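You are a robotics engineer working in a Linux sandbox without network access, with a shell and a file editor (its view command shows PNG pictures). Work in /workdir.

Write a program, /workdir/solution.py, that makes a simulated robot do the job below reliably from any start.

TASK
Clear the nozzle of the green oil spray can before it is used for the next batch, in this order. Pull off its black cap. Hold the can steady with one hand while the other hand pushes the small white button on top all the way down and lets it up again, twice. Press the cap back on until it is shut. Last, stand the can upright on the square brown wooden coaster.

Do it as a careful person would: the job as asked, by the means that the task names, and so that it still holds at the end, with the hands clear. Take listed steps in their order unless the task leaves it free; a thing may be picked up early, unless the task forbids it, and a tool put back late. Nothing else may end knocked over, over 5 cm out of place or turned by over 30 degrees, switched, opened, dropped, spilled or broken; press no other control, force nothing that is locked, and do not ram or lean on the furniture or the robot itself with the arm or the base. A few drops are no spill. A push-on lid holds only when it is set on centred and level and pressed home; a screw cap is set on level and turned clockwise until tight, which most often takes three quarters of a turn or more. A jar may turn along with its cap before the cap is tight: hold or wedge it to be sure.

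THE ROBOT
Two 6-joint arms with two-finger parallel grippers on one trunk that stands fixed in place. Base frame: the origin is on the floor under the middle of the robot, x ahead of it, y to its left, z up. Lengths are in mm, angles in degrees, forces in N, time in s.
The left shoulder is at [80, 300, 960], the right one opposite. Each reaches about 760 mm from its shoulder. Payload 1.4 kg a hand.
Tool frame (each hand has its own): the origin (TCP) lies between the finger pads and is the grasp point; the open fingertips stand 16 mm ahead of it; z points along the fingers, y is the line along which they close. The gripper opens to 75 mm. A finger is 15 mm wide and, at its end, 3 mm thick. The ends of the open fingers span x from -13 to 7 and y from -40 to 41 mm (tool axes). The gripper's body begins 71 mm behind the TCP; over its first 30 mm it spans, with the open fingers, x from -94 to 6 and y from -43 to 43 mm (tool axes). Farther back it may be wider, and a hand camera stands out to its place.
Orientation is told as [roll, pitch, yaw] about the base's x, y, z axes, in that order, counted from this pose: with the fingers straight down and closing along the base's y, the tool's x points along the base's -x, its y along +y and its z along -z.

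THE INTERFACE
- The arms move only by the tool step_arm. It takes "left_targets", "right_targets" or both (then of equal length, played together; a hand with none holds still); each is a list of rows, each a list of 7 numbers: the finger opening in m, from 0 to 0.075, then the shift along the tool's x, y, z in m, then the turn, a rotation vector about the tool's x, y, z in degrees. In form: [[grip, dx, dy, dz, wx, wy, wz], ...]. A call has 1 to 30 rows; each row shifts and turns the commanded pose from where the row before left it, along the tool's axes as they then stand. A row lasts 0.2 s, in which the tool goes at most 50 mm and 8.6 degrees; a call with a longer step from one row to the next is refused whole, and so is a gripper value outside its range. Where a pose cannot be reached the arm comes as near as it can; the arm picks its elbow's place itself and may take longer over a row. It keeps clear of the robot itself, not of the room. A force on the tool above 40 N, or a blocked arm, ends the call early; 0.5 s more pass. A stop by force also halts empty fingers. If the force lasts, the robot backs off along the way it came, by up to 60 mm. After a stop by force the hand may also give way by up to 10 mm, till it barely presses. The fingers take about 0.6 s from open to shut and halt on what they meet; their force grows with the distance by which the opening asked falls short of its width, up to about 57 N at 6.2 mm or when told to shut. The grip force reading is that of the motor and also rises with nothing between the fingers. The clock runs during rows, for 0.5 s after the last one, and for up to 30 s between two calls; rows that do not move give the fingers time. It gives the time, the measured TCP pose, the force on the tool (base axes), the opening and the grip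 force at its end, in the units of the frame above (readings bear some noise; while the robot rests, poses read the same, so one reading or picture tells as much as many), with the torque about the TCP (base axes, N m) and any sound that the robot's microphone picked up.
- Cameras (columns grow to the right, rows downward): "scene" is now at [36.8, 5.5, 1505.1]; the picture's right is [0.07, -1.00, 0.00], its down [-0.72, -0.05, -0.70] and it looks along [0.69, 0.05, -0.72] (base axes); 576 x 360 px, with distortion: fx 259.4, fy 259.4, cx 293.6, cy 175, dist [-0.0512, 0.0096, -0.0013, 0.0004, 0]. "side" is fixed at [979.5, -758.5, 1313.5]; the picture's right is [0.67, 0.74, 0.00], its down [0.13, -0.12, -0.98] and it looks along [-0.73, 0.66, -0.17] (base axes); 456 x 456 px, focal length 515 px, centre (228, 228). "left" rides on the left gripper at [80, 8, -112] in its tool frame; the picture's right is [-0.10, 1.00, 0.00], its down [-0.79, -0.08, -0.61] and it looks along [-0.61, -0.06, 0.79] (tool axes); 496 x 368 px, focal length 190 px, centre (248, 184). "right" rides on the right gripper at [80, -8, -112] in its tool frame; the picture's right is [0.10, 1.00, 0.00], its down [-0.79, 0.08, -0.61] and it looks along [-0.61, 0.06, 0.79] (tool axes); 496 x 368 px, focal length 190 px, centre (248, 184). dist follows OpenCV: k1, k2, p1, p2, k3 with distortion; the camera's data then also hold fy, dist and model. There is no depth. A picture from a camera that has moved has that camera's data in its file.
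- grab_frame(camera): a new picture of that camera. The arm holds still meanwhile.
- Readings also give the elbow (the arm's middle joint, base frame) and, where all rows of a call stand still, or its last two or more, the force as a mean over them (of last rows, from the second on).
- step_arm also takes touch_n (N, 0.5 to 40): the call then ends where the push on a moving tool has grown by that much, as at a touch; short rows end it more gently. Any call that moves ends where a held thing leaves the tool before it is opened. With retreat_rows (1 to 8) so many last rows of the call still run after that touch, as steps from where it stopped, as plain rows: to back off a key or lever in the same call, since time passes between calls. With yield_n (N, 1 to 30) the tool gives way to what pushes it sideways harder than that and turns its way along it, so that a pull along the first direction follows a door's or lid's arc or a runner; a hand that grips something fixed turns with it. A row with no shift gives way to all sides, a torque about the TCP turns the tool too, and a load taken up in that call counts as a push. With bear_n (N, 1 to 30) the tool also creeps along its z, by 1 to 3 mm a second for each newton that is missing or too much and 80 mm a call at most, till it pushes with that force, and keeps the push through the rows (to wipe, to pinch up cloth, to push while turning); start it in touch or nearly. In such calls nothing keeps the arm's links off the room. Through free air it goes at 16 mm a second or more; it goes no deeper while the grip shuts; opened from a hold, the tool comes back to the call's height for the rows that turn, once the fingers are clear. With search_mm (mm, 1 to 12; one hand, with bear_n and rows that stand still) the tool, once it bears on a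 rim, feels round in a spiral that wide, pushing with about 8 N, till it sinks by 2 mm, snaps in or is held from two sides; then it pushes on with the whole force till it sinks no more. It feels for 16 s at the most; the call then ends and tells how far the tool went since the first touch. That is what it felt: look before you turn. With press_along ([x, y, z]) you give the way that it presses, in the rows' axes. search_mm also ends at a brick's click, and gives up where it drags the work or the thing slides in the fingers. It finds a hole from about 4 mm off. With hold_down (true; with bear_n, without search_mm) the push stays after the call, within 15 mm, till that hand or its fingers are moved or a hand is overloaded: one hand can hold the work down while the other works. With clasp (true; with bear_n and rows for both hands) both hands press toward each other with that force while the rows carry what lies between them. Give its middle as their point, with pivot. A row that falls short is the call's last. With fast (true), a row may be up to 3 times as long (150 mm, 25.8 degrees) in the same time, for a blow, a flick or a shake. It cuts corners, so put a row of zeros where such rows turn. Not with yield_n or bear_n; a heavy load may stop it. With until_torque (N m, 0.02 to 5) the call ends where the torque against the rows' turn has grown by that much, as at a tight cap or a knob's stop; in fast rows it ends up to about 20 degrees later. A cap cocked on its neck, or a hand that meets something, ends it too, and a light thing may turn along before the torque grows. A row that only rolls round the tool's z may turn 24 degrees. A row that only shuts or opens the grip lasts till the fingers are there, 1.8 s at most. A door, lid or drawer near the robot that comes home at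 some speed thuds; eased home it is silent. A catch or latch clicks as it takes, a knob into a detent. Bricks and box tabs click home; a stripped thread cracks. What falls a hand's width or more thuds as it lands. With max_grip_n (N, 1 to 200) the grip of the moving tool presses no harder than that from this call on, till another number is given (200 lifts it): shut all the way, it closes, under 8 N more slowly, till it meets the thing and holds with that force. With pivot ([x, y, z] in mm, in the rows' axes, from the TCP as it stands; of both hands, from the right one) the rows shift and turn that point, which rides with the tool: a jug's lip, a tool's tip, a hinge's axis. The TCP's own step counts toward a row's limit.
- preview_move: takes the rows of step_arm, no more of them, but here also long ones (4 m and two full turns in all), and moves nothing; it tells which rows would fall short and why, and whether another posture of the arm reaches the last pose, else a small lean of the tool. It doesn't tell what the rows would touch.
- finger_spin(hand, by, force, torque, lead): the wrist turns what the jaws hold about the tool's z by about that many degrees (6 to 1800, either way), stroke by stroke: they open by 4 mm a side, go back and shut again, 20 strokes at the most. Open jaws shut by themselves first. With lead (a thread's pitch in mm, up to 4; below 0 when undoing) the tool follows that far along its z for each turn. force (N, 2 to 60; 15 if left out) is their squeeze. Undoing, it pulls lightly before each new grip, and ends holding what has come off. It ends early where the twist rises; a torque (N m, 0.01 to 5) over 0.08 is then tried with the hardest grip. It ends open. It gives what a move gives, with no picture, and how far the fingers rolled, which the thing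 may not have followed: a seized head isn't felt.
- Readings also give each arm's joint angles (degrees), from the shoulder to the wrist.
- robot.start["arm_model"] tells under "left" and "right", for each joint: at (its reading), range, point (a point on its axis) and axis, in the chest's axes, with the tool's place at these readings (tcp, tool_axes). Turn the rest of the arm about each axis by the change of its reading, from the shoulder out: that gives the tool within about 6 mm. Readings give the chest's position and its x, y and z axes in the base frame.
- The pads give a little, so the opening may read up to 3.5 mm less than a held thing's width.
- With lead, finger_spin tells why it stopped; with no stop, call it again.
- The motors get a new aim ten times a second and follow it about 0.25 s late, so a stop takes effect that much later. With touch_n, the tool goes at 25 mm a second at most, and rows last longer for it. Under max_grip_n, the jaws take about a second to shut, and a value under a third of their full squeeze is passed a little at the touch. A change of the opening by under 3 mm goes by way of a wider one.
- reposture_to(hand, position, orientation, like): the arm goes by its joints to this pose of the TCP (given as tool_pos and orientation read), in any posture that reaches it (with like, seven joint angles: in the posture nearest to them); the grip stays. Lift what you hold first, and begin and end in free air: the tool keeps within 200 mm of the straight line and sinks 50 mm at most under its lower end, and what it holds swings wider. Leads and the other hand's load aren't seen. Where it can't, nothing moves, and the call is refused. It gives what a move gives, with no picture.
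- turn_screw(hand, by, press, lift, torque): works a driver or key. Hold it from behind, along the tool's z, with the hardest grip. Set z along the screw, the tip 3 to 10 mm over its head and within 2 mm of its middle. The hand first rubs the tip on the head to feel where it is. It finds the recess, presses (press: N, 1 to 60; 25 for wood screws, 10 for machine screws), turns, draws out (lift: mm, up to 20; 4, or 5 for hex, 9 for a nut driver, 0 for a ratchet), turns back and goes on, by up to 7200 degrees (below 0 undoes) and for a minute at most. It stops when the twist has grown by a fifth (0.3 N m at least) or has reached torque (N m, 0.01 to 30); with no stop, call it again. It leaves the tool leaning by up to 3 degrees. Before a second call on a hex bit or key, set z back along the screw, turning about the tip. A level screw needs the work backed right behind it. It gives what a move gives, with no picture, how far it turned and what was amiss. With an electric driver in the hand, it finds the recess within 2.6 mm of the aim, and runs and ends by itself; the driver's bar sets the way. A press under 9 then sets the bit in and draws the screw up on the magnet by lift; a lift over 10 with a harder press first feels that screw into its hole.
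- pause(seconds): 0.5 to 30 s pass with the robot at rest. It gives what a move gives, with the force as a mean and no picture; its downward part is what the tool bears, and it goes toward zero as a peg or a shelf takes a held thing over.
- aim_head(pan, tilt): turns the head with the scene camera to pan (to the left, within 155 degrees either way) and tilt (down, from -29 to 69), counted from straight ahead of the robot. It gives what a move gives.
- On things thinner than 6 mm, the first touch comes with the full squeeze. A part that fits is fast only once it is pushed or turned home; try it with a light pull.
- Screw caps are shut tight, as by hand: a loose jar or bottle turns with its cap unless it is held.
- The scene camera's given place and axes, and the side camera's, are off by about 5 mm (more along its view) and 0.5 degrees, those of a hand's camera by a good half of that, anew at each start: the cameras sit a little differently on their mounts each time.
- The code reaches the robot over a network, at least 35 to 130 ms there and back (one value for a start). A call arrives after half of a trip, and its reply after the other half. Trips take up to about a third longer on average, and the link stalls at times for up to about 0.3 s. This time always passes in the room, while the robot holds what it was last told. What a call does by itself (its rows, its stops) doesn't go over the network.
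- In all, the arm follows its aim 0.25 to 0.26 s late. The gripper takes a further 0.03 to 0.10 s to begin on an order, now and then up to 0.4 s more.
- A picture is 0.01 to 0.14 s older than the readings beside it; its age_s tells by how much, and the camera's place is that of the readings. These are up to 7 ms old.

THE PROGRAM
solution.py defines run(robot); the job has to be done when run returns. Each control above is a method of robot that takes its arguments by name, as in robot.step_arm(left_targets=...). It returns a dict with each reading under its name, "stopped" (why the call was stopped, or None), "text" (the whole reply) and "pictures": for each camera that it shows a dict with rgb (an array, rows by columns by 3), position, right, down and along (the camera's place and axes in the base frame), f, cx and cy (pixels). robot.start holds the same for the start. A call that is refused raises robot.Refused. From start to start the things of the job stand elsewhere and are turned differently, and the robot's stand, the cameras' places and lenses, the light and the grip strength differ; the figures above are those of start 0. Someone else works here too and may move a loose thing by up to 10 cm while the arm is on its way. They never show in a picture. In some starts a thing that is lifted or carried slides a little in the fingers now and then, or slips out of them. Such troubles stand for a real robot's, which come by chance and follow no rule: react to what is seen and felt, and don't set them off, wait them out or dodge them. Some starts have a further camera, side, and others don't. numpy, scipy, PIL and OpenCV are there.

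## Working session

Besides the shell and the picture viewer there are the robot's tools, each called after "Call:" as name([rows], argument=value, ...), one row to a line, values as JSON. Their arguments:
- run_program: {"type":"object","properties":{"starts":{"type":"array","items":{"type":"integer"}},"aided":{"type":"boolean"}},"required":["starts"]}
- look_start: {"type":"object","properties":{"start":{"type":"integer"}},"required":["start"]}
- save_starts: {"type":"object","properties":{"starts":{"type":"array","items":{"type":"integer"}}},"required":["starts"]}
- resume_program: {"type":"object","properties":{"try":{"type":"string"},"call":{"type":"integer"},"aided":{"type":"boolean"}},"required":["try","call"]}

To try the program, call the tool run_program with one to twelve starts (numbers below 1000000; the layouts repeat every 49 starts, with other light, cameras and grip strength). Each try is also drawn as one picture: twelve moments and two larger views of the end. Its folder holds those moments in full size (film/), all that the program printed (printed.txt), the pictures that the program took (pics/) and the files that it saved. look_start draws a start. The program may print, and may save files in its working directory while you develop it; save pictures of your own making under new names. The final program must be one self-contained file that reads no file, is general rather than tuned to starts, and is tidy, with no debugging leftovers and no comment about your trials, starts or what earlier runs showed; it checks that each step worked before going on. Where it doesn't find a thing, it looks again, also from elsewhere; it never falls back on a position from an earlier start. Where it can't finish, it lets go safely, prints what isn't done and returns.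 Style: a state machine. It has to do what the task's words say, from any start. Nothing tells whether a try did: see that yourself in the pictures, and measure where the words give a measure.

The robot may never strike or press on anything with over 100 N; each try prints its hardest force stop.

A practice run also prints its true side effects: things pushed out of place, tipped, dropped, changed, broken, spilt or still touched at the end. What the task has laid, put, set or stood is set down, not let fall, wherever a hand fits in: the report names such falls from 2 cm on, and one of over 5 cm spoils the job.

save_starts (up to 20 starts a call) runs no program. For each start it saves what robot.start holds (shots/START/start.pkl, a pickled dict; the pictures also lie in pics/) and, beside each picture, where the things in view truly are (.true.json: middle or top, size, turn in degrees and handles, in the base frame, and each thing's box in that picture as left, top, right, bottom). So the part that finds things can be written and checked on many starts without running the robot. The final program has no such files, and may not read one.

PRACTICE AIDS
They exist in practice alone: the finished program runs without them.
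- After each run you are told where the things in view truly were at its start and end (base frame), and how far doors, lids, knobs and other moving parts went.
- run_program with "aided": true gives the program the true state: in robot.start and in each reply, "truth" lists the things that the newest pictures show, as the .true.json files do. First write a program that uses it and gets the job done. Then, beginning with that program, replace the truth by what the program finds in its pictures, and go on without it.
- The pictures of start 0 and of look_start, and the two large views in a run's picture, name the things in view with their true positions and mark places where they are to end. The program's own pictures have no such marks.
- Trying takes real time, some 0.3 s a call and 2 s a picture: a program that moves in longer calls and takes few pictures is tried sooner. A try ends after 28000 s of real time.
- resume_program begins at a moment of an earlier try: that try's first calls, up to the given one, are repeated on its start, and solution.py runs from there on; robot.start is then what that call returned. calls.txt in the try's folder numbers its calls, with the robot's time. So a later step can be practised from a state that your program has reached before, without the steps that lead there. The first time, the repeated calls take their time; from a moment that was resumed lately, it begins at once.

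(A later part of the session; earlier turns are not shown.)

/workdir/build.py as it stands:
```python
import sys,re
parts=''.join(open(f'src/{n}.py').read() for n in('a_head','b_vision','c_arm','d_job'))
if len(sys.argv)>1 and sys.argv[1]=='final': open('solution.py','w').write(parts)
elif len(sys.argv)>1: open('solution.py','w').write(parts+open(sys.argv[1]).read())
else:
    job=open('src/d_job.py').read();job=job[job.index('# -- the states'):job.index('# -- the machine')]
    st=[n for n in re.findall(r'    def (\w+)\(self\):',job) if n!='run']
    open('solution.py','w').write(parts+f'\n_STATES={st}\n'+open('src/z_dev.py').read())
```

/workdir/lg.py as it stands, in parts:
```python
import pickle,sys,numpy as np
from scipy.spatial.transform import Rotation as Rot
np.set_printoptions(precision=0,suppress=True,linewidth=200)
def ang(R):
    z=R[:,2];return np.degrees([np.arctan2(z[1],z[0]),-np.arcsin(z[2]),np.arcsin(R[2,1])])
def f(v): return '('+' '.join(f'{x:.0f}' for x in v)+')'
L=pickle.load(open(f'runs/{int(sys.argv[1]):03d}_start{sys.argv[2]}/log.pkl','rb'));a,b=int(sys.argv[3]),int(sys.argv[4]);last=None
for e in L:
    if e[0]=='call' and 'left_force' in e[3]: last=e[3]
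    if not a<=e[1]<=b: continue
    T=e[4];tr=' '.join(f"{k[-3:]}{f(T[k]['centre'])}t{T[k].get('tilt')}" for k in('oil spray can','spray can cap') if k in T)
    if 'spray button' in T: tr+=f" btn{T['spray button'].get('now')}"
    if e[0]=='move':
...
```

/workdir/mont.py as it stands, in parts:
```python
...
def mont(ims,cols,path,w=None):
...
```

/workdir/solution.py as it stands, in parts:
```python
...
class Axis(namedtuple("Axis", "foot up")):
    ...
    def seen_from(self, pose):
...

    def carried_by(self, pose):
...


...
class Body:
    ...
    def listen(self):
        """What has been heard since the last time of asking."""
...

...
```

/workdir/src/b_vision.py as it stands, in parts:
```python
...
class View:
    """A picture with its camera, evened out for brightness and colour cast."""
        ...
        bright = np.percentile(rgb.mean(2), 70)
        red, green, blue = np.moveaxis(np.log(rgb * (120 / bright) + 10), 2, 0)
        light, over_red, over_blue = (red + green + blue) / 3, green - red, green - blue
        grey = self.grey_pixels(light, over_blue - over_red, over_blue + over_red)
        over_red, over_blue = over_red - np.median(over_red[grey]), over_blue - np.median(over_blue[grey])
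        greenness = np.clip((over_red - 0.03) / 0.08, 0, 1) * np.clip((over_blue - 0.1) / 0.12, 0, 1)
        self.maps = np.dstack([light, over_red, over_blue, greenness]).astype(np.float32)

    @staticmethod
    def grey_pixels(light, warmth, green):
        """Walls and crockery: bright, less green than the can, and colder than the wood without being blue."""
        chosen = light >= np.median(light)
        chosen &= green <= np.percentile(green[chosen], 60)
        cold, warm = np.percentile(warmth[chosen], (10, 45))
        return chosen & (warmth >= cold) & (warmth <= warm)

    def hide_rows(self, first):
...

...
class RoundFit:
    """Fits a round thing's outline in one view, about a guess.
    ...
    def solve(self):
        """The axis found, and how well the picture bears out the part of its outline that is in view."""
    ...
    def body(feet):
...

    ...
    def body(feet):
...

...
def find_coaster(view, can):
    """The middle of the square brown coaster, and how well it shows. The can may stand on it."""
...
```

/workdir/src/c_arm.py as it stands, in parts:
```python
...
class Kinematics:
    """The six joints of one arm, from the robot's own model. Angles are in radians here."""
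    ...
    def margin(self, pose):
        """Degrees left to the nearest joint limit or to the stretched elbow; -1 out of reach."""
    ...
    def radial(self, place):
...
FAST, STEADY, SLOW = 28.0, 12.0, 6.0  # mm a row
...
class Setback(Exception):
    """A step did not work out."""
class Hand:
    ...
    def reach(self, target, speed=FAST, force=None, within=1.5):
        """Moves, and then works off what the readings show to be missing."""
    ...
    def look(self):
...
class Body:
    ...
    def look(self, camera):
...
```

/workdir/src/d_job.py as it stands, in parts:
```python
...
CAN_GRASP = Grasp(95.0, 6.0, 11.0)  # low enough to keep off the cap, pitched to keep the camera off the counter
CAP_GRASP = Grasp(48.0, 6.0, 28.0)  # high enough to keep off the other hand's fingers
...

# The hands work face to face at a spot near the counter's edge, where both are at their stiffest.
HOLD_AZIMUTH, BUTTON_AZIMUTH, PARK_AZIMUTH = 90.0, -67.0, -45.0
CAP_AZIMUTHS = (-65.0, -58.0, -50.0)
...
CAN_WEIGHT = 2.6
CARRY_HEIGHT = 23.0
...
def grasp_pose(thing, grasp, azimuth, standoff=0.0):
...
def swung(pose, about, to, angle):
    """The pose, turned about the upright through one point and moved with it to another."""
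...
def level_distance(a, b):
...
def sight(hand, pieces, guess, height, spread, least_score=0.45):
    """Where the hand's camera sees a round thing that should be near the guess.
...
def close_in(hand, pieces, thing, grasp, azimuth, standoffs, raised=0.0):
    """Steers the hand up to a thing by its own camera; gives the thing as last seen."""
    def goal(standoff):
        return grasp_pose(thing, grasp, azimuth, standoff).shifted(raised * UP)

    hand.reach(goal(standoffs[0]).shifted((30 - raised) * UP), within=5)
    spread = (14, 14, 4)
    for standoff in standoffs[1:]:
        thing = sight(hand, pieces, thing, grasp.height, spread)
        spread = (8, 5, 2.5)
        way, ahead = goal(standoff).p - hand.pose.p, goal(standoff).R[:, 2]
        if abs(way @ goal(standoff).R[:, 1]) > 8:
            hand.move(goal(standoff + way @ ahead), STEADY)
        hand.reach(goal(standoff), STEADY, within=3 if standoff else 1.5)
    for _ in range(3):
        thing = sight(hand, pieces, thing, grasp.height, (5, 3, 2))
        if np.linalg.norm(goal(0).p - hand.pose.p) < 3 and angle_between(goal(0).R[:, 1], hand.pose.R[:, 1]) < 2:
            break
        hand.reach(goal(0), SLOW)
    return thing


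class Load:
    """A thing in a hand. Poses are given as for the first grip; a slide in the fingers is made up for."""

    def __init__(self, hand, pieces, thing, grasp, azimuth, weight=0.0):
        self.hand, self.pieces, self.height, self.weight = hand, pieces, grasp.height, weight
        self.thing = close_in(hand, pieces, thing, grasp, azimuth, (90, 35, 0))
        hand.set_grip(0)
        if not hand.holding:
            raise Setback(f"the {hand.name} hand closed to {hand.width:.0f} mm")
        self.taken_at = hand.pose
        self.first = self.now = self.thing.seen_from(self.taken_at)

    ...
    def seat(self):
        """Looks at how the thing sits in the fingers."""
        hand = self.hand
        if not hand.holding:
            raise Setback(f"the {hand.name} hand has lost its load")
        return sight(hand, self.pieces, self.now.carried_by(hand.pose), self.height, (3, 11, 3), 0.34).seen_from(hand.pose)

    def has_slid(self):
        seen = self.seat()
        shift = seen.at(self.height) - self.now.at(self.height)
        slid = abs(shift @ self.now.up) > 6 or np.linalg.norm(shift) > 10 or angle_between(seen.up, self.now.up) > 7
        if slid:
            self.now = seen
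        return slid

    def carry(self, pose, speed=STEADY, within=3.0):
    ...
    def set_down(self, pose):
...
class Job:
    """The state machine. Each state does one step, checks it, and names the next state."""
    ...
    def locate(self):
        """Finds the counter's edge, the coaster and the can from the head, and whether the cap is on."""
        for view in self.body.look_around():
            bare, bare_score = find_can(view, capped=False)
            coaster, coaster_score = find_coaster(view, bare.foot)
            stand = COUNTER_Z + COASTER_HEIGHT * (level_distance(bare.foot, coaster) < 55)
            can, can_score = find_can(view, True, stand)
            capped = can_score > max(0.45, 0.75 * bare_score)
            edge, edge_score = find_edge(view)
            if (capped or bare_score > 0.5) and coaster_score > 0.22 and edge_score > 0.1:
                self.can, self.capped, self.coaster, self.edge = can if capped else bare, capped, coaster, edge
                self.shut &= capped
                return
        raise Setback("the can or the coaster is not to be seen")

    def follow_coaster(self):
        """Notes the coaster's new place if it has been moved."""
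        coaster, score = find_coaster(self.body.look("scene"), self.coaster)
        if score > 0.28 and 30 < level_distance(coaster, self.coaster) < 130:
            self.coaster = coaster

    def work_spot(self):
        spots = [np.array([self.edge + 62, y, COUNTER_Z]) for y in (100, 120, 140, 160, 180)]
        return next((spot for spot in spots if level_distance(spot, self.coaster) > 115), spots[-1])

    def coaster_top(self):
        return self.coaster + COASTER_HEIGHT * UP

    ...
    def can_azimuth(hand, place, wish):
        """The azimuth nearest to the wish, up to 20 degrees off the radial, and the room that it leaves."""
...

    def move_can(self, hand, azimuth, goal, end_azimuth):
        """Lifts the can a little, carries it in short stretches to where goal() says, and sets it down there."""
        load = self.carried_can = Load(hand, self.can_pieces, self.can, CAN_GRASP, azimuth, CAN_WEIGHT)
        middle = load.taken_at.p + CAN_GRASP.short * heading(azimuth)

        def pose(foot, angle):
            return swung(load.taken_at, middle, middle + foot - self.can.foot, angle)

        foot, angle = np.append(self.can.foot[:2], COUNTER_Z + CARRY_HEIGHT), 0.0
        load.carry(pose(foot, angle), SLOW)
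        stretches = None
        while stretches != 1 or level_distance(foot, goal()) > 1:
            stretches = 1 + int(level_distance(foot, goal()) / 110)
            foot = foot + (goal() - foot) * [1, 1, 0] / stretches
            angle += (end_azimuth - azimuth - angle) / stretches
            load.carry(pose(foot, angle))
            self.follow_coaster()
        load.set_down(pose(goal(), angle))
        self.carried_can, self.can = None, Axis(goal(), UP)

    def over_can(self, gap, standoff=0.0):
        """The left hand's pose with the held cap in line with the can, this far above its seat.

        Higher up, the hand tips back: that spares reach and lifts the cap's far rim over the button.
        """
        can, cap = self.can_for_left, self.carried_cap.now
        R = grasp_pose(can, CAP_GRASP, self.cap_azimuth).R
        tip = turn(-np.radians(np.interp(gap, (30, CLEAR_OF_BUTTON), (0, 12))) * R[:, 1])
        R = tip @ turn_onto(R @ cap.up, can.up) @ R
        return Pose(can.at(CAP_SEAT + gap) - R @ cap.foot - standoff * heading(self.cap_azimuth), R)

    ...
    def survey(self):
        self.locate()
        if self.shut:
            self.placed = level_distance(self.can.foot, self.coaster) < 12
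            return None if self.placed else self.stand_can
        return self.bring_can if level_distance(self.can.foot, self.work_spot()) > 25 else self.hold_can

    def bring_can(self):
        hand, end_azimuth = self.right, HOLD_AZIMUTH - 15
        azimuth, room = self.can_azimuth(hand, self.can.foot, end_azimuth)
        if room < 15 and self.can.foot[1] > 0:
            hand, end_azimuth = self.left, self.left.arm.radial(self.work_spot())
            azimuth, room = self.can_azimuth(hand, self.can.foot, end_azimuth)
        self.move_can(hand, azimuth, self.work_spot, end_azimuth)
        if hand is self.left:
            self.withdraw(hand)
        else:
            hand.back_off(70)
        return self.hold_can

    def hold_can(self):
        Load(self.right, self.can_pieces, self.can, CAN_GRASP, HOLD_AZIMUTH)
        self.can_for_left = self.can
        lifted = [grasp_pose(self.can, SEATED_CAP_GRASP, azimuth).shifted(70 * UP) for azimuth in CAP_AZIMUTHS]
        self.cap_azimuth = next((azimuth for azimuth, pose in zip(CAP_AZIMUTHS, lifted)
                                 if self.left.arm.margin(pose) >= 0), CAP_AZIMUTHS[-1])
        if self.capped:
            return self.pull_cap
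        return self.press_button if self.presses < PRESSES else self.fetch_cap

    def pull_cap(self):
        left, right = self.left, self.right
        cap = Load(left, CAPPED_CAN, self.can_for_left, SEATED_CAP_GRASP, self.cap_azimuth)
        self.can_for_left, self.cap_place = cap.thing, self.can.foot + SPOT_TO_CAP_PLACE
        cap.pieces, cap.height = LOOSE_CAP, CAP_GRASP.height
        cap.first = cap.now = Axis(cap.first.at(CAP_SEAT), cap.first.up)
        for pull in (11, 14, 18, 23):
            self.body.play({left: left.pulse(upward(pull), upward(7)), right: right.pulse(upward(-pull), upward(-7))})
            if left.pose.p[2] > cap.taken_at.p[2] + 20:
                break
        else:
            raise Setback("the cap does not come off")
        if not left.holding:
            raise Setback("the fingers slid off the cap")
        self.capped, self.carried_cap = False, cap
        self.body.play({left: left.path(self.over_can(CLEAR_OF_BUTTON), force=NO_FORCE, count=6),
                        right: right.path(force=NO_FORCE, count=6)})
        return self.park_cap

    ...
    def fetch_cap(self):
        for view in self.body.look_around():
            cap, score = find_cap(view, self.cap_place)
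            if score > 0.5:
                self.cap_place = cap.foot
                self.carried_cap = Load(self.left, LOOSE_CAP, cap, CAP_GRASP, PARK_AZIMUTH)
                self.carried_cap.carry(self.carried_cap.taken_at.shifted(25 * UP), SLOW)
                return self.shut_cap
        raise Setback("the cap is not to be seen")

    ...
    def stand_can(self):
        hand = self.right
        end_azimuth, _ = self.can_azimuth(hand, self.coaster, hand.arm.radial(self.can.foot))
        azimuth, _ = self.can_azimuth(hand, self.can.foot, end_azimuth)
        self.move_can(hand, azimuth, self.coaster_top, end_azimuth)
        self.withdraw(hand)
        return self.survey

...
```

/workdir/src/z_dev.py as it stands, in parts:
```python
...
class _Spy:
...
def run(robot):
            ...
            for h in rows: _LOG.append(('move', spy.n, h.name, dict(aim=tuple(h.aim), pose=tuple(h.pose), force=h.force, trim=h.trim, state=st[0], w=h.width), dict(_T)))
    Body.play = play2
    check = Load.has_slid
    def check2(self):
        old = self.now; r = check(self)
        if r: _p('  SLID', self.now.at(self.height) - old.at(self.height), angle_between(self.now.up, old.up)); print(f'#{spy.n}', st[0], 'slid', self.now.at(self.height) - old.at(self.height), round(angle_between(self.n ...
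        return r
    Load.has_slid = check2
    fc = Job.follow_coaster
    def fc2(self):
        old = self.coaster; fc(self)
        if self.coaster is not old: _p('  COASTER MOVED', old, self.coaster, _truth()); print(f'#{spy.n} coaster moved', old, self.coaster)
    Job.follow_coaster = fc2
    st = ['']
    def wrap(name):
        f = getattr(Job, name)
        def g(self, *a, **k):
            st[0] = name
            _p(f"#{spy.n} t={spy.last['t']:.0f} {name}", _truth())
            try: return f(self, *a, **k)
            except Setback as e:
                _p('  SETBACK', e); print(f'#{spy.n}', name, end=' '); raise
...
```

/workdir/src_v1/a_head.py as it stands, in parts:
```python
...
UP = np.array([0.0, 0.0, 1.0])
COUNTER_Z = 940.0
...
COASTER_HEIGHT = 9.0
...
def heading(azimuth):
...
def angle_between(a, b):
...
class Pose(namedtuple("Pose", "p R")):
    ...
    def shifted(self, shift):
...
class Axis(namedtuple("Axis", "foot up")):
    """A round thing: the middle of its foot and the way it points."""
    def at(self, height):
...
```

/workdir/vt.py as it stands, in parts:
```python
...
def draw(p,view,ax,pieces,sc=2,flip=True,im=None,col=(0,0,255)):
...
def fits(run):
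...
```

```bash
cd /workdir && python - <<'E'
p='/workdir/src/d_job.py';s=open(p).read()
def rep(a,b,c=None):
    global s
    if c is None:
        assert a in s,a;s=s.replace(a,b,1)
    else:
        i=s.index(a);j=s.index(b,i);s=s[:i]+c+s[j:]
rep('    def follow_coaster(self):','    def work_spot','')
rep('    def coaster_top(self):','    @staticmethod','')
rep('    def move_can(','    def over_can(','''    def carry_can(self, hand, azimuth, place, end_azimuth):
        """Lifts the can a little and carries it in short stretches to above a place; gives the pose to set it down."""
        load = self.carried_can = Load(hand, self.can_pieces, self.can, CAN_GRASP, azimuth, FROM_AFAR, CAN_WEIGHT)
        middle = load.taken_at.p + CAN_GRASP.short * heading(azimuth)
        way = place - self.can.foot
        lift = (COUNTER_Z + CARRY_HEIGHT - self.can.foot[2]) * UP
        for share in np.linspace(0, 1, 2 + int(np.linalg.norm(way) / 110)):
            over = middle + share * way * [1, 1, 0] + lift
            load.carry(swung(load.taken_at, middle, over, share * (end_azimuth - azimuth)), STEADY if share else SLOW)
        return swung(load.taken_at, middle, middle + way, end_azimuth - azimuth)

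    def set_can_down(self, pose, place):
        self.carried_can.set_down(pose)
        self.carried_can, self.can = None, Axis(place, UP)

''')
rep('''        hand, end_azimuth = self.right, HOLD_AZIMUTH - 15
''','''        hand, spot, end_azimuth = self.right, self.work_spot(), HOLD_AZIMUTH - 15
''')
rep('self.left.arm.radial(self.work_spot())','self.left.arm.radial(spot)')
rep('self.move_can(hand, azimuth, self.work_spot, end_azimuth)','self.set_can_down(self.carry_can(hand, azimuth, spot, end_azimuth), spot)')
rep('''        self.move_can(hand, azimuth, self.coaster_top, end_azimuth)
''','''        place = self.coaster + COASTER_HEIGHT * UP
        pose = self.carry_can(hand, azimuth, place, end_azimuth)
        if level_distance(find_coaster(self.body.look("scene"), place)[0], place) > 30:
            self.carried_can.carry(self.carried_can.taken_at.shifted(CARRY_HEIGHT * UP))
            raise Setback("the coaster is no longer where it was")
        self.set_can_down(pose, place)
''')
rep('grasp, azimuth, weight=0.0):','grasp, azimuth, standoffs, weight=0.0):')
rep('azimuth, (90, 35, 0))','azimuth, standoffs)')
rep('Load(self.right, self.can_pieces, self.can, CAN_GRASP, HOLD_AZIMUTH)','Load(self.right, self.can_pieces, self.can, CAN_GRASP, HOLD_AZIMUTH, FROM_NEAR)')
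rep('SEATED_CAP_GRASP, self.cap_azimuth)\n','SEATED_CAP_GRASP, self.cap_azimuth, FROM_NEAR)\n')
rep('CAP_GRASP, PARK_AZIMUTH)','CAP_GRASP, PARK_AZIMUTH, FROM_AFAR)')
rep('''
# The hands work face''','''FROM_AFAR, FROM_NEAR = (140, 80, 35, 0), (90, 35, 0)  # the distances at which a hand stops to look

# The hands work face''')
rep('''    hand.reach(goal(standoffs[0]).shifted((30 - raised) * UP), within=5)
''','''    if len(standoffs) > 3 and hand.arm.margin(goal(standoffs[0]).shifted(30 * UP)) < 10:
        standoffs = standoffs[1:]
    hand.reach(goal(standoffs[0]).shifted((30 - raised) * UP), within=5)
''')
rep('> 6 or np.linalg.norm(shift) > 10 or angle_between(seen.up, self.now.up) > 7','> 8 or np.linalg.norm(shift) > 14 or angle_between(seen.up, self.now.up) > 8')
rep('0.34).seen_from','0.32).seen_from')
open(p,'w').write(s)
p='/workdir/src/z_dev.py';s=open(p).read()
rep('    fc = Job.follow_coaster',"    st = ['']",'')
open(p,'w').write(s)
E
python build.py && cat > t18.py <<'E'
import pickle,json
exec(open('src/a_head.py').read()+open('src/b_vision.py').read()+open('src/c_arm.py').read()+open('src/d_job.py').read())
S=pickle.load(open('shots/24/start.pkl','rb'))
class H:pass
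K={}
for n in('left','right'):
    K[n]=H();K[n].arm=Kinematics(S['arm_model'][n],np.array(S['chest position']))
for s in range(49):
    T={t['name']:np.array(t['centre']) for t in json.load(open(f'shots/{s}/pics/000_scene.true.json'))['things']}
    c=T['oil spray can']*[1,1,0]+940*UP;h=K['right'];az,room=Job.can_azimuth(h,c,75)
    if room<15 and c[1]>0: h=K['left'];az,room=Job.can_azimuth(h,c,-20)
    P=grasp_pose(Axis(c,UP),CAN_GRASP,az,140).shifted(30*UP)
    print(s,'L' if h is K['left'] else 'R',round(az),round(room),round(h.arm.margin(P)),P.p[:2].round(),end=' | ')
for x in (415,460,510,560):
    P=grasp_pose(Axis(np.array([x,235,940.]),UP),CAP_GRASP,-45,140).shifted(30*UP);print('\n',x,P.p,K['left'].arm.margin(P),end='')
E
python t18.py
```

```text
0 R 49 61 50 [ 472. -124.] | 1 R 61 52 53 [479.   5.] | 2 R 58 56 53 [491. -31.] | 3 R 62 61 49 [399. -55.] | 4 R 62 34 62 [468.  77.] | 5 R 60 38 54 [511.  11.] | 6 R 55 61 48 [ 424. -105.] | 7 R 44 46 37 [ 360. -218.] | 8 R 60 26 55 [523.  26.] | 9 R 41 21 71 [565. -24.] | 10 R 39 61 49 [ 481. -206.] | 11 R 61 61 48 [402. -71.] | 12 R 62 36 61 [469.  71.] | 13 R 58 47 54 [505. -12.] | 14 R 49 50 40 [ 369. -186.] | 15 R 62 62 52 [451. -11.] | 16 R 57 61 48 [414. -92.] | 17 R 62 67 48 [358. -22.] | 18 R 48 62 52 [ 507. -114.] | 19 R 62 24 59 [496.  67.] | 20 L -20 72 53 [501. 260.] | 21 R 49 25 71 [520.  37.] | 22 R 60 61 51 [440. -47.] | 23 R 61 29 55 [514.  31.] | 24 R 53 50 54 [523. -58.] | 25 R 46 61 48 [ 453. -166.] | 26 R 61 52 53 [481.   3.] | 27 R 56 60 45 [ 393. -120.] | 28 R 57 55 43 [ 368. -126.] | 29 R 60 35 55 [512.  18.] | 30 R 59 48 54 [496.  -5.] | 31 R 53 62 51 [483. -88.] | 32 R 38 60 46 [ 437. -228.] | 33 R 60 44 54 [499.   7.] | 34 R 62 63 52 [424. -26.] | 35 R 59 41 54 [510.   2.] | 36 R 53 55 43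 [ 380. -150.] | 37 R 62 34 60 [477.  67.] | 38 R 56 42 54 [524. -22.] | 39 L -20 69 50 [483. 291.] | 40 R 42 61 49 [ 470. -189.] | 41 R 59 61 49 [419. -73.] | 42 R 62 51 58 [459.  36.] | 43 R 62 30 59 [487.  65.] | 44 R 57 42 54 [520. -17.] | 45 R 57 54 53 [498. -34.] | 46 R 62 70 50 [363.  -2.] | 47 R 57 41 54 [519. -10.] | 48 R 57 51 53 [501. -25.] | 
 415 [ 323.35000706  326.64999294 1083.72601879] 18.51312346435348
 460 [ 368.35000706  326.64999294 1083.72601879] 29.985194148509954
 510 [ 418.35000706  326.64999294 1083.72601879] 32.88181637350287
 560 [ 468.35000706  326.64999294 1083.72601879] 34.873815129795545
```

Call:
run_program(starts=[112,116,117,118,120,121,123,124,125,126,127,128], aided=true)

```text
start 112: the program ran to its end; ended at 257 s after 208 calls; force stops 0; side effects: none; picture: runs/028_start112/film.png
truly, at the start (base frame, mm): oil spray can middle [463.0, -78.0, 1016.0], turned 51.0 degrees; wooden coaster middle [430.0, -198.0, 944.0], turned -8.0 degrees; spray can cap middle [463.0, -78.0, 1104.0], turned 51.0 degrees
truly, at the end (base frame, mm): oil spray can middle [425.0, -199.0, 1025.0], turned 84.0 degrees; wooden coaster middle [430.0, -198.0, 944.0], turned -8.0 degrees; spray can cap middle [425.0, -199.0, 1113.0], turned 82.0 degrees; measuring jug middle [715.0, -540.0, 1012.0], turned -70.0 degrees
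truly, parts that move: spray button slides from 0 (shut) to 3 (open) mm: -0 at the start, -0 to 3 on the way, -0 at the end; top drawer slides from 0 (shut) to 615 (open) mm: 0 at the start, 0 to 0 on the way, 0 at the end
#37 bring_can slid [11.4  2.7 -1.3] 4
Done.

start 116: the program ran to its end; ended at 246 s after 203 calls; force stops 0; side effects: none; picture: runs/028_start116/film.png
truly, at the start (base frame, mm): oil spray can middle [602.0, -7.0, 1016.0], turned -102.0 degrees; wooden coaster middle [613.0, -122.0, 944.0], turned -57.0 degrees; right baking cupboard door middle [518.0, -346.0, 525.0], turned to 0.0 degrees (shut 0.0, open 108.0)
truly, at the end (base frame, mm): oil spray can middle [618.0, -125.0, 1025.0], turned -76.0 degrees; wooden coaster middle [614.0, -122.0, 944.0], turned -57.0 degrees; spray can cap middle [618.0, -125.0, 1113.0], turned -76.0 degrees
truly, parts that move: right baking cupboard door turns from 0 (shut) to 108 (open) degrees: 0 at the start, 0 to 0 on the way, 0 at the end; spray button slides from 0 (shut) to 3 (open) mm: -0 at the start, -0 to 2.9 on the way, -0 at the end; kitchen scale tare button slides from 0 (shut) to 2 (open) mm: -0 at the start, -0 to -0 on the way, -0 at the end
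Done.

start 117: the program ran to its end; ended at 260 s after 218 calls; force stops 0; side effects: none; picture: runs/028_start117/film.png
truly, at the start (base frame, mm): oil spray can middle [563.0, 194.0, 1016.0], turned -82.0 degrees; wooden coaster middle [476.0, -182.0, 944.0], turned -11.0 degrees; spray can cap middle [563.0, 194.0, 1104.0], turned -82.0 degrees
truly, at the end (base frame, mm): oil spray can middle [469.0, -180.0, 1025.0], turned -68.0 degrees; wooden coaster middle [476.0, -182.0, 944.0], turned -11.0 degrees; spray can cap middle [469.0, -180.0, 1113.0], turned -67.0 degrees; measuring jug middle [715.0, -440.0, 1012.0], turned -70.0 degrees
truly, parts that move: spray button slides from 0 (shut) to 3 (open) mm: -0 at the start, -0 to 3 on the way, -0 at the end
Done.

start 118: the program ran to its end; ended at 346 s after 277 calls; force stops 0; side effects: none; picture: runs/028_start118/film.png
truly, at the start (base frame, mm): oil spray can middle [636.0, 211.0, 1016.0], turned 9.0 degrees; wooden coaster middle [535.0, -186.0, 944.0], turned 12.0 degrees; spray can cap middle [636.0, 211.0, 1104.0], turned 9.0 degrees; right baking cupboard door middle [518.0, -346.0, 525.0], turned to 0.0 degrees (shut 0.0, open 108.0)
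truly, at the end (base frame, mm): oil spray can middle [532.0, -185.0, 1025.0], turned 2.0 degrees; wooden coaster middle [535.0, -186.0, 944.0], turned 11.0 degrees; spray can cap middle [532.0, -185.0, 1113.0], turned 10.0 degrees
truly, parts that move: right baking cupboard door turns from 0 (shut) to 108 (open) degrees: 0 at the start, 0 to 0 on the way, 0 at the end; spray button slides from 0 (shut) to 3 (open) mm: -0 at the start, -0 to 1.9 on the way, -0 at the end
#223 stand_can Setback: the right hand does not get to its place
Done.

start 120: the program ran to its end; ended at 220 s after 180 calls; force stops 0; side effects: none; picture: runs/028_start120/film.png
truly, at the start (base frame, mm): oil spray can middle [512.0, 77.0, 1016.0], turned -171.0 degrees; wooden coaster middle [584.0, -84.0, 944.0], turned 56.0 degrees; spray can cap middle [512.0, 77.0, 1104.0], turned -171.0 degrees; right baking cupboard door middle [518.0, -346.0, 525.0], turned to 0.0 degrees (shut 0.0, open 108.0)
truly, at the end (base frame, mm): oil spray can middle [588.0, -86.0, 1025.0], turned -170.0 degrees; wooden coaster middle [584.0, -84.0, 944.0], turned 57.0 degrees; spray can cap middle [588.0, -86.0, 1113.0], turned -172.0 degrees
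truly, parts that move: right baking cupboard door turns from 0 (shut) to 108 (open) degrees: 0 at the start, 0 to 0 on the way, 0 at the end; spray button slides from 0 (shut) to 3 (open) mm: -0 at the start, -0 to 1.8 on the way, -0 at the end
Done.

start 121: the program ran to its end; ended at 251 s after 209 calls; force stops 0; side effects: none; picture: runs/028_start121/film.png
truly, at the start (base frame, mm): oil spray can middle [583.0, 157.0, 1016.0], turned 167.0 degrees; wooden coaster middle [534.0, -133.0, 944.0], turned 87.0 degrees; spray can cap middle [583.0, 157.0, 1104.0], turned 167.0 degrees; sponge middle [650.0, -525.0, 926.0]
truly, at the end (base frame, mm): oil spray can middle [532.0, -127.0, 1025.0], turned -180.0 degrees; wooden coaster middle [534.0, -133.0, 944.0], turned 87.0 degrees; spray can cap middle [532.0, -127.0, 1113.0], turned 180.0 degrees; measuring jug middle [715.0, -340.0, 1012.0], turned -70.0 degrees; sponge middle [650.0, -525.0, 926.0]
truly, parts that move: kitchen scale tare button slides from 0 (shut) to 2 (open) mm: -0 at the start, -0 to -0 on the way, -0 at the end; spray button slides from 0 (shut) to 3 (open) mm: -0 at the start, -0 to 3 on the way, -0 at the end
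Done.

start 123: the program ran to its end; ended at 296 s after 255 calls; force stops 0; side effects: none; picture: runs/028_start123/film.png
truly, at the start (base frame, mm): oil spray can middle [553.0, -64.0, 1016.0], turned -51.0 degrees; wooden coaster middle [482.0, -274.0, 944.0], turned -151.0 degrees
truly, at the end (base frame, mm): oil spray can middle [486.0, -274.0, 1025.0], turned -24.0 degrees; wooden coaster middle [484.0, -273.0, 944.0], turned -151.0 degrees; spray can cap middle [486.0, -274.0, 1113.0], turned -26.0 degrees
truly, parts that move: kitchen scale tare button slides from 0 (shut) to 2 (open) mm: -0 at the start, -0 to -0 on the way, -0 at the end; spray button slides from 0 (shut) to 3 (open) mm: -0 at the start, -0 to 3 on the way, -0 at the end; top drawer slides from 0 (shut) to 615 (open) mm: 0 at the start, 0 to 0 on the way, 0 at the end
#185 stand_can slid [30.9  1.2  6.4] 2
Done.

start 124: the program ran to its end; ended at 262 s after 211 calls; force stops 0; side effects: none; picture: runs/028_start124/film.png
truly, at the start (base frame, mm): oil spray can middle [550.0, 129.0, 1016.0], turned -161.0 degrees; wooden coaster middle [517.0, -108.0, 944.0], turned 80.0 degrees; spray can cap middle [550.0, 129.0, 1104.0], turned -161.0 degrees; right baking cupboard door middle [468.0, -396.0, 525.0], turned to 0.0 degrees (shut 0.0, open 108.0)
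truly, at the end (base frame, mm): oil spray can middle [512.0, -111.0, 1025.0], turned -146.0 degrees; wooden coaster middle [517.0, -108.0, 944.0], turned 80.0 degrees; spray can cap middle [512.0, -111.0, 1113.0], turned -145.0 degrees
truly, parts that move: right baking cupboard door turns from 0 (shut) to 108 (open) degrees: 0 at the start, 0 to 0 on the way, 0 at the end; spray button slides from 0 (shut) to 3 (open) mm: -0 at the start, -0 to 2.5 on the way, -0 at the end; top drawer slides from 0 (shut) to 615 (open) mm: 0 at the start, 0 to 0 on the way, 0 at the end
Done.

start 125: the program ran to its end; ended at 274 s after 220 calls; force stops 0; side effects: none; picture: runs/028_start125/film.png
truly, at the start (base frame, mm): oil spray can middle [474.0, -1.0, 1016.0], turned 162.0 degrees; wooden coaster middle [455.0, -262.0, 944.0], turned 132.0 degrees
truly, at the end (base frame, mm): oil spray can middle [462.0, -273.0, 1025.0], turned 177.0 degrees; wooden coaster middle [455.0, -262.0, 944.0], turned 132.0 degrees; spray can cap middle [462.0, -273.0, 1113.0], turned 176.0 degrees
truly, parts that move: spray button slides from 0 (shut) to 3 (open) mm: -0 at the start, -0 to 3 on the way, -0 at the end; top drawer slides from 0 (shut) to 615 (open) mm: 0 at the start, 0 to 0 on the way, 0 at the end
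Done.

start 126: the program ran to its end; ended at 268 s after 220 calls; force stops 0; side effects: none; picture: runs/028_start126/film.png
truly, at the start (base frame, mm): oil spray can middle [445.0, -5.0, 1016.0], turned -178.0 degrees; wooden coaster middle [572.0, -274.0, 944.0], turned -129.0 degrees; spray can cap middle [445.0, -5.0, 1104.0], turned -178.0 degrees
truly, at the end (base frame, mm): oil spray can middle [570.0, -273.0, 1025.0], turned -167.0 degrees; wooden coaster middle [572.0, -274.0, 944.0], turned -129.0 degrees; spray can cap middle [570.0, -273.0, 1113.0], turned -170.0 degrees; measuring jug middle [715.0, -490.0, 1012.0], turned -70.0 degrees
truly, parts that move: spray button slides from 0 (shut) to 3 (open) mm: -0 at the start, -0 to 2.7 on the way, -0 at the end; top drawer slides from 0 (shut) to 615 (open) mm: 0 at the start, 0 to 0 on the way, 0 at the end; kitchen scale tare button slides from 0 (shut) to 2 (open) mm: -0 at the start, -0 to -0 on the way, -0 at the end; electric kettle lid turns from 0 (shut) to 82 (open) degrees: -0 at the start, -0 to -0 on the way, -0 at the end
Done.

start 127: the program ran to its end; ended at 280 s after 226 calls; force stops 0; side effects: none; picture: runs/028_start127/film.png
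truly, at the start (base frame, mm): oil spray can middle [583.0, 142.0, 1016.0], turned -60.0 degrees; wooden coaster middle [579.0, -54.0, 944.0], turned -86.0 degrees; spray can cap middle [583.0, 142.0, 1104.0], turned -60.0 degrees; right baking cupboard door middle [518.0, -346.0, 525.0], turned to 0.0 degrees (shut 0.0, open 108.0)
truly, at the end (base frame, mm): oil spray can middle [575.0, -49.0, 1025.0], turned -40.0 degrees; wooden coaster middle [579.0, -54.0, 944.0], turned -86.0 degrees; spray can cap middle [575.0, -49.0, 1113.0], turned -39.0 degrees
truly, parts that move: right baking cupboard door turns from 0 (shut) to 108 (open) degrees: 0 at the start, 0 to 0 on the way, 0 at the end; spray button slides from 0 (shut) to 3 (open) mm: -0 at the start, -0 to 2.3 on the way, -0 at the end
Done.

start 128: the program ran to its end; ended at 267 s after 230 calls; force stops 0; side effects: none; picture: runs/028_start128/film.png
truly, at the start (base frame, mm): oil spray can middle [569.0, 119.0, 1016.0], turned -16.0 degrees; wooden coaster middle [495.0, -93.0, 944.0], turned -98.0 degrees; spray can cap middle [569.0, 119.0, 1104.0], turned -16.0 degrees; right baking cupboard door middle [468.0, -396.0, 525.0], turned to 0.0 degrees (shut 0.0, open 108.0)
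truly, at the end (base frame, mm): oil spray can middle [489.0, -91.0, 1025.0], turned -1.0 degrees; wooden coaster middle [495.0, -93.0, 944.0], turned -98.0 degrees; spray can cap middle [489.0, -91.0, 1113.0], turned 0.0 degrees
truly, parts that move: right baking cupboard door turns from 0 (shut) to 108 (open) degrees: 0 at the start, 0 to 0 on the way, 0 at the end; spray button slides from 0 (shut) to 3 (open) mm: -0 at the start, -0 to 2.9 on the way, -0 at the end
Done.
```

```bash
cd /workdir; python t17.py | grep 028; echo; python lg.py 28 118 214 228 | cut -c1-150; echo; python lg.py 28 123 178 196 | cut -c1-150; echo; python lg.py 28 112 33 42 | cut -c1-150
```

```text
028_start118 0 [(219, 'stand_can', -42, 3)]
028_start123 0 [(184, 'stand_can', -30, 1)]

214 fit (521 99 1034) (-0 -0) 0.65
215 r aim (518 95 1036) err (-0 1 1) (0 -0 0) trim (-1 -0 8) F 0 read (3 2 0) w 55.4 can(513 97 1016)t1 cap(514 97 1105)t1 btn-0.0
216 r aim (518 96 1060) err (0 0 1) (0 -1 0) trim (-1 -0 8) F 3 read (-1 0 -4) w 55.4 can(513 98 1039)t1 cap(513 96 1127)t1 btn-0.0
217 fit (522 97 1058) (-1 -2) 0.53
218 r aim (518 96 1060) err (0 0 1) (0 -1 0) trim (-1 -0 8) F 3 read (-0 -1 -5) w 55.4 can(513 98 1039)t1 cap(513 96 1128)t1 btn-0.0
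219 r aim (524 2 1060) err (1 5 21) (0 -4 0) trim (-1 -0 8) F 3 read (4 4 -1) w 56.5 can(523 16 1017)t3 cap(522 12 1106)t3 btn-0.0
220 fit (536 13 1073) (-0 -2) 0.47
221 r aim (524 2 1060) err (1 5 21) (0 -4 0) trim (-1 -0 8) F 3 read (4 3 0) w 56.5 can(523 16 1017)t3 cap(522 12 1106)t3 btn-0.0
222 r aim (524 2 1060) err (1 5 20) (1 -4 0) trim (-2 -5 -11) F 3 read (-2 -2 -3) w 56.5 can(523 15 1017)t3 cap(521 11 1106)t3 btn-0.0
223 r aim (524 2 1060) err (1 4 19) (1 -4 0) trim (-3 -9 -29) F 3 read (1 1 2) w 56.5 can(523 15 1017)t3 cap(521 11 1106)t3 btn-0.0
224 r aim (525 6 1033) err (3 2 46) (-0 -6 -0) trim (-3 -9 -29) F 3 read (-2 -0 6) w 56.5 can(529 17 1018)t5 cap(524 12 1106)t5 btn-0.0
225 r aim (525 6 1033) err (4 3 44) (0 -6 -0) trim (-3 -9 -29) F -1 read (-2 -0 10) w 56.5 can(529 18 1018)t4 cap(524 13 1106)t4 btn-0.0
226 r aim (529 8 1077) err (-0 -0 2) (0 -1 0) trim (-3 -9 -29) F 0 read (1 1 0) w 56.5 can(529 17 1018)t4 cap(524 13 1106)t4 btn-0.0
227 r aim (529 8 1077) err (-3 -5 -16) (-0 3 -0) trim (-3 -9 -29) F 0 read (-1 -1 2) w 74.9 can(533 22 1016)t0 cap(533 22 1104)t0 btn-0.0
228 l aim (335 329 1110) err (0 -0 -0) (0 -0 0) trim (0 0 0) F 0 read (-1 -0 -2) w 74.9 can(533 22 1016)t0 cap(533 22 1104)t0 btn-0.0

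178 fit (434 103 1023) (6 -1) 0.55
179 r aim (429 100 1023) err (6 1 -11) (0 1 -1) trim (3 1 -3) F 0 read (4 3 0) w 74.9 can(418 107 1016)t0 cap(418 107 1104)t0 btn-0.0
180 r aim (429 100 1023) err (-0 2 2) (-0 -0 0) trim (-2 0 7) F 0 read (4 6 -0) w 74.9 can(418 107 1016)t0 cap(418 107 1104)t0 btn-0.0
181 r aim (429 100 1023) err (-1 1 0) (-0 -0 0) trim (-2 -2 5) F 0 read (5 6 0) w 74.9 can(418 107 1016)t0 cap(418 107 1104)t0 btn-0.0
182 fit (434 104 1022) (6 -1) 0.57
183 r aim (429 100 1023) err (-1 0 0) (-0 -0 0) trim (-2 -2 5) F 0 read (3 3 0) w 55.2 can(417 108 1016)t0 cap(417 109 1105)t0 btn-0.0
184 r aim (428 100 1047) err (-1 -0 8) (0 -2 1) trim (-2 -2 5) F 3 read (-3 -5 -5) w 56.2 can(417 109 1017)t1 cap(418 108 1105)t1 btn-0.0
185 fit (430 107 1022) (7 -2) 0.56
186 r aim (431 98 1078) err (-1 0 -1) (0 -0 1) trim (-2 -2 5) F 3 read (1 0 -4) w 56.2 can(419 108 1038)t1 cap(419 107 1126)t1 btn-0.0
187 fit (433 105 1044) (6 -2) 0.57
188 r aim (431 98 1078) err (-2 1 -1) (0 -0 1) trim (-2 -2 5) F 3 read (-1 -3 -6) w 56.2 can(419 109 1038)t1 cap(419 107 1127)t1 btn-0.0
189 r aim (447 3 1078) err (-1 2 6) (0 -1 1) trim (-2 -2 5) F 3 read (2 2 0) w 56.2 can(437 14 1048)t1 cap(435 13 1136)t1 btn-0.0
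190 fit (450 11 1051) (6 -2) 0.58
191 r aim (447 3 1078) err (-1 2 6) (-0 -1 1) trim (-2 -2 5) F 3 read (2 3 -0) w 56.2 can(437 13 1048)t1 cap(435 13 1136)t1 btn-0.0
192 r aim (447 3 1078) err (-1 0 4) (-0 -1 0) trim (-1 -3 0) F 3 read (1 3 -1) w 56.2 can(437 12 1045)t1 cap(435 12 1134)t1 btn-0.0
193 r aim (447 3 1078) err (0 -1 1) (-0 -0 0) trim (-1 -4 -3) F 3 read (2 2 0) w 56.2 can(437 10 1043)t1 cap(436 11 1131)t1 btn-0.0
194 r aim (463 -92 1078) err (3 -1 -0) (-0 -0 0) trim (-1 -4 -3) F 3 read (3 3 -2) w 56.2 can(458 -86 1043)t2 cap(456 -85 1132)t2 btn-0.0
195 fit (469 -86 1045) (6 -2) 0.59
196 r aim (463 -92 1078) err (3 -1 -0) (-0 -0 0) trim (-1 -4 -3) F 3 read (3 2 -1) w 56.2 can(458 -86 1043)t2 cap(456 -85 1131)t2 btn-0.0

33 fit (409 104 1062) (1 -0) 0.48
34 r aim (411 101 1060) err (0 0 4) (-0 -0 -0) trim (0 2 -3) F 3 read (-3 -2 -3) w 55.0 can(411 100 1040)t1 cap(409 100 1128)t1
35 r aim (411 101 1060) err (-0 1 1) (0 0 0) trim (-0 2 -6) F 3 read (-2 -2 -3) w 55.0 can(411 101 1030)t1 cap(410 100 1118)t1
36 r aim (411 101 1047) err (1 2 5) (0 -0 0) trim (-0 2 -6) F 3 read (1 0 -0) w 55.0 can(411 102 1019)t1 cap(411 104 1107)t1
37 fit (410 106 1040) (1 1) 0.56
38 r aim (414 103 1058) err (-1 3 4) (0 -0 -0) trim (-0 2 -6) F 3 read (3 3 1) w 55.0 can(412 108 1028)t3 cap(410 105 1117)t3
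39 fit (412 110 1050) (0 -2) 0.54
40 r aim (414 103 1058) err (-1 3 4) (0 -0 -0) trim (-0 2 -6) F 3 read (-1 1 -0) w 55.0 can(412 108 1028)t3 cap(410 105 1117)t3
41 r aim (414 103 1058) err (-0 1 1) (0 -0 -0) trim (1 -1 -10) F 3 read (-0 1 -0) w 55.0 can(413 107 1025)t3 cap(411 103 1114)t3
42 r aim (414 103 1044) err (1 1 7) (0 -1 -0) trim (1 -1 -10) F 3 read (1 1 1) w 55.0 can(414 106 1017)t3 cap(411 102 1106)t3
```

```bash
cd /workdir && cat > t19.py <<'E'
exec(open('vt.py').read())
import collections
res=collections.defaultdict(list);ims=[]
for run in (26,28):
  for s,n,cam,p,d,T in fits(run):
    w=d['last'][cam+'_gripper_width']
    if not(48<w<62) or abs(d['spread'][2]-11)>.1: continue
    if run==26 and n%3: continue
    v=View(p);v.hide_rows(250);g=Axis(*d['guess']);h=d['height']
    a,q=RoundFit(v,d['pieces'],Axis(g.at(-15),g.up),h,(3,14,3)).solve()
    o=Axis(*d['out']);dz=(a.at(h)-g.at(h))@g.up;do=(o.at(h)-g.at(h))@g.up
    res[len(d['pieces'])].append((dz,q,np.linalg.norm(a.at(h)-g.at(h)),angle_between(a.up,g.up)))
    if abs(dz)>6 or abs(do)>6 or (s,n)==(118,220):
        print(run,s,n,d['state'],'old %.0f q%.2f new %.0f q%.2f'%(do,d['q'],dz,q))
        ims.append(cv2.rotate(draw(p,v,a,d['pieces'])[:640,270:730],cv2.ROTATE_180))
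for k,r in res.items(): print(k,len(r),np.percentile(np.array(r),(0,3,50,97,100),0))
mont(ims[:8],4,'v/a.png',1400)
E
python t19.py
```

```text
28 112 37 bring_can old -11 q0.56 new -11 q0.55
28 118 220 stand_can old -6 q0.47 new -44 q0.57
28 123 185 stand_can old -32 q0.56 new -32 q0.56
28 125 196 stand_can old -6 q0.55 new -6 q0.55
3 85 [[-0.69  0.53  0.23  0.18]
 [-0.32  0.55  0.38  0.26]
 [ 0.45  0.7   1.68  1.21]
 [ 1.34  0.77  4.41  2.59]
 [ 1.93  0.77  8.87  2.9 ]]
5 144 [[-44.27   0.37   0.21   0.01]
 [ -5.69   0.46   0.58   0.13]
 [ -0.36   0.53   2.67   1.15]
 [  1.99   0.59   8.42   5.24]
 [  3.83   0.6   44.52   5.68]]
```

View /workdir/v/a.png

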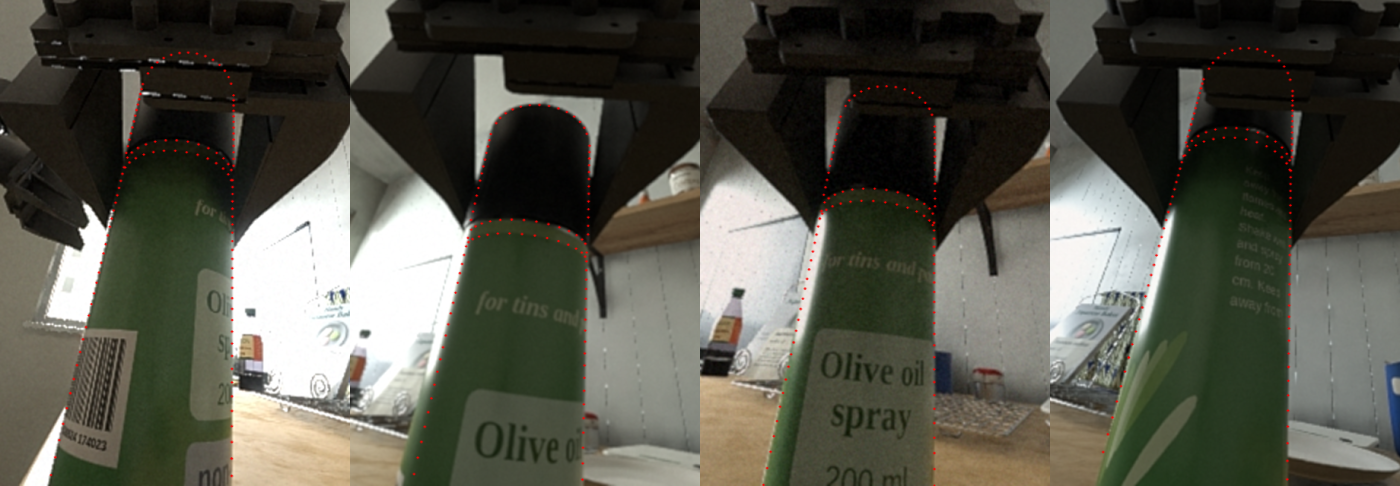

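```bash
cd /workdir && python - <<'E'
p='/workdir/src/d_job.py';s=open(p).read()
def rep(a,b,c=None):
    global s
    if c is None:
        assert a in s,a;s=s.replace(a,b,1)
    else:
        i=s.index(a);j=s.index(b,i);s=s[:i]+c+s[j:]
rep('''        """Looks at how the thing sits in the fingers."""''','    def has_slid','''        """Looks at how the thing sits in the fingers. If it has slid, then most likely downward."""
        hand = self.hand
        if not hand.holding:
            raise Setback(f"the {hand.name} hand has lost its load")
        guess = Axis(self.now.at(-15), self.now.up).carried_by(hand.pose)
        return sight(hand, self.pieces, guess, self.height, (3, 14, 3), 0.32).seen_from(hand.pose)

''')
rep('    def carry_can(','    def set_can_down','''    def stops_along(self, way):
        """Shares of the can's way at which to check the grip: more often where a sunken can would push the coaster."""
        shares, length = [0.0], np.linalg.norm(way) + 1e-6
        while shares[-1] < 1:
            free = level_distance(self.can.foot + shares[-1] * way, self.coaster) - 85
            shares.append(min(1.0, shares[-1] + np.clip(free, 44, 110) / length))
        return shares

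    def carry_can(self, hand, azimuth, place, end_azimuth):
        """Lifts the can a little and carries it to above a place; gives the pose to set it down."""
        load = self.carried_can = Load(hand, self.can_pieces, self.can, CAN_GRASP, azimuth, FROM_AFAR, CAN_WEIGHT)
        middle = load.taken_at.p + CAN_GRASP.short * heading(azimuth)
        way = place - self.can.foot
        lift = (COUNTER_Z + CARRY_HEIGHT - self.can.foot[2]) * UP
        for share in self.stops_along(way):
            over = middle + share * way * [1, 1, 0] + lift
            load.carry(swung(load.taken_at, middle, over, share * (end_azimuth - azimuth)), STEADY if share else SLOW)
        return swung(load.taken_at, middle, middle + way, end_azimuth - azimuth)

''')
rep('''                self.shut &= capped
''','')
rep('''        self.locate()
''','''        self.locate()
        self.shut = self.shut and self.capped and "pop" not in self.body.listen()
''')
open(p,'w').write(s)
E
cat > dev/spoof.py <<'E'

# fakes "moved after the look" by shifting what the head found, once each
_loc=Job.locate;_n=[0];_fc=find_cap;_m=[0]
import os
_S=int(os.getcwd().split('start')[-1]) if 'start' in os.getcwd() else 0
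_rng=np.random.default_rng()
def _sh():
    v=_rng.uniform(35,100)*heading(_rng.uniform(0,360));return v
def _loc2(self):
    _loc(self);_n[0]+=1
    if _n[0]==1:
        v=_sh();print('fake can',v);self.can=Axis(self.can.foot+v,UP)
    elif self.shut and not hasattr(self,'_f'):
        self._f=1;v=_sh();v[0]=abs(v[0]);print('fake coaster',v);self.coaster=self.coaster+v
Job.locate=_loc2
def find_cap(view,near):
    a,q=_fc(view,near);_m[0]+=1
    if _m[0]==1:
        v=_sh();v[1]=abs(v[1]);print('fake cap',v);a=Axis(a.foot+v,UP)
    return a,q
E
python build.py && cat dev/spoof.py >> solution.py
```

```text
(no output)
```

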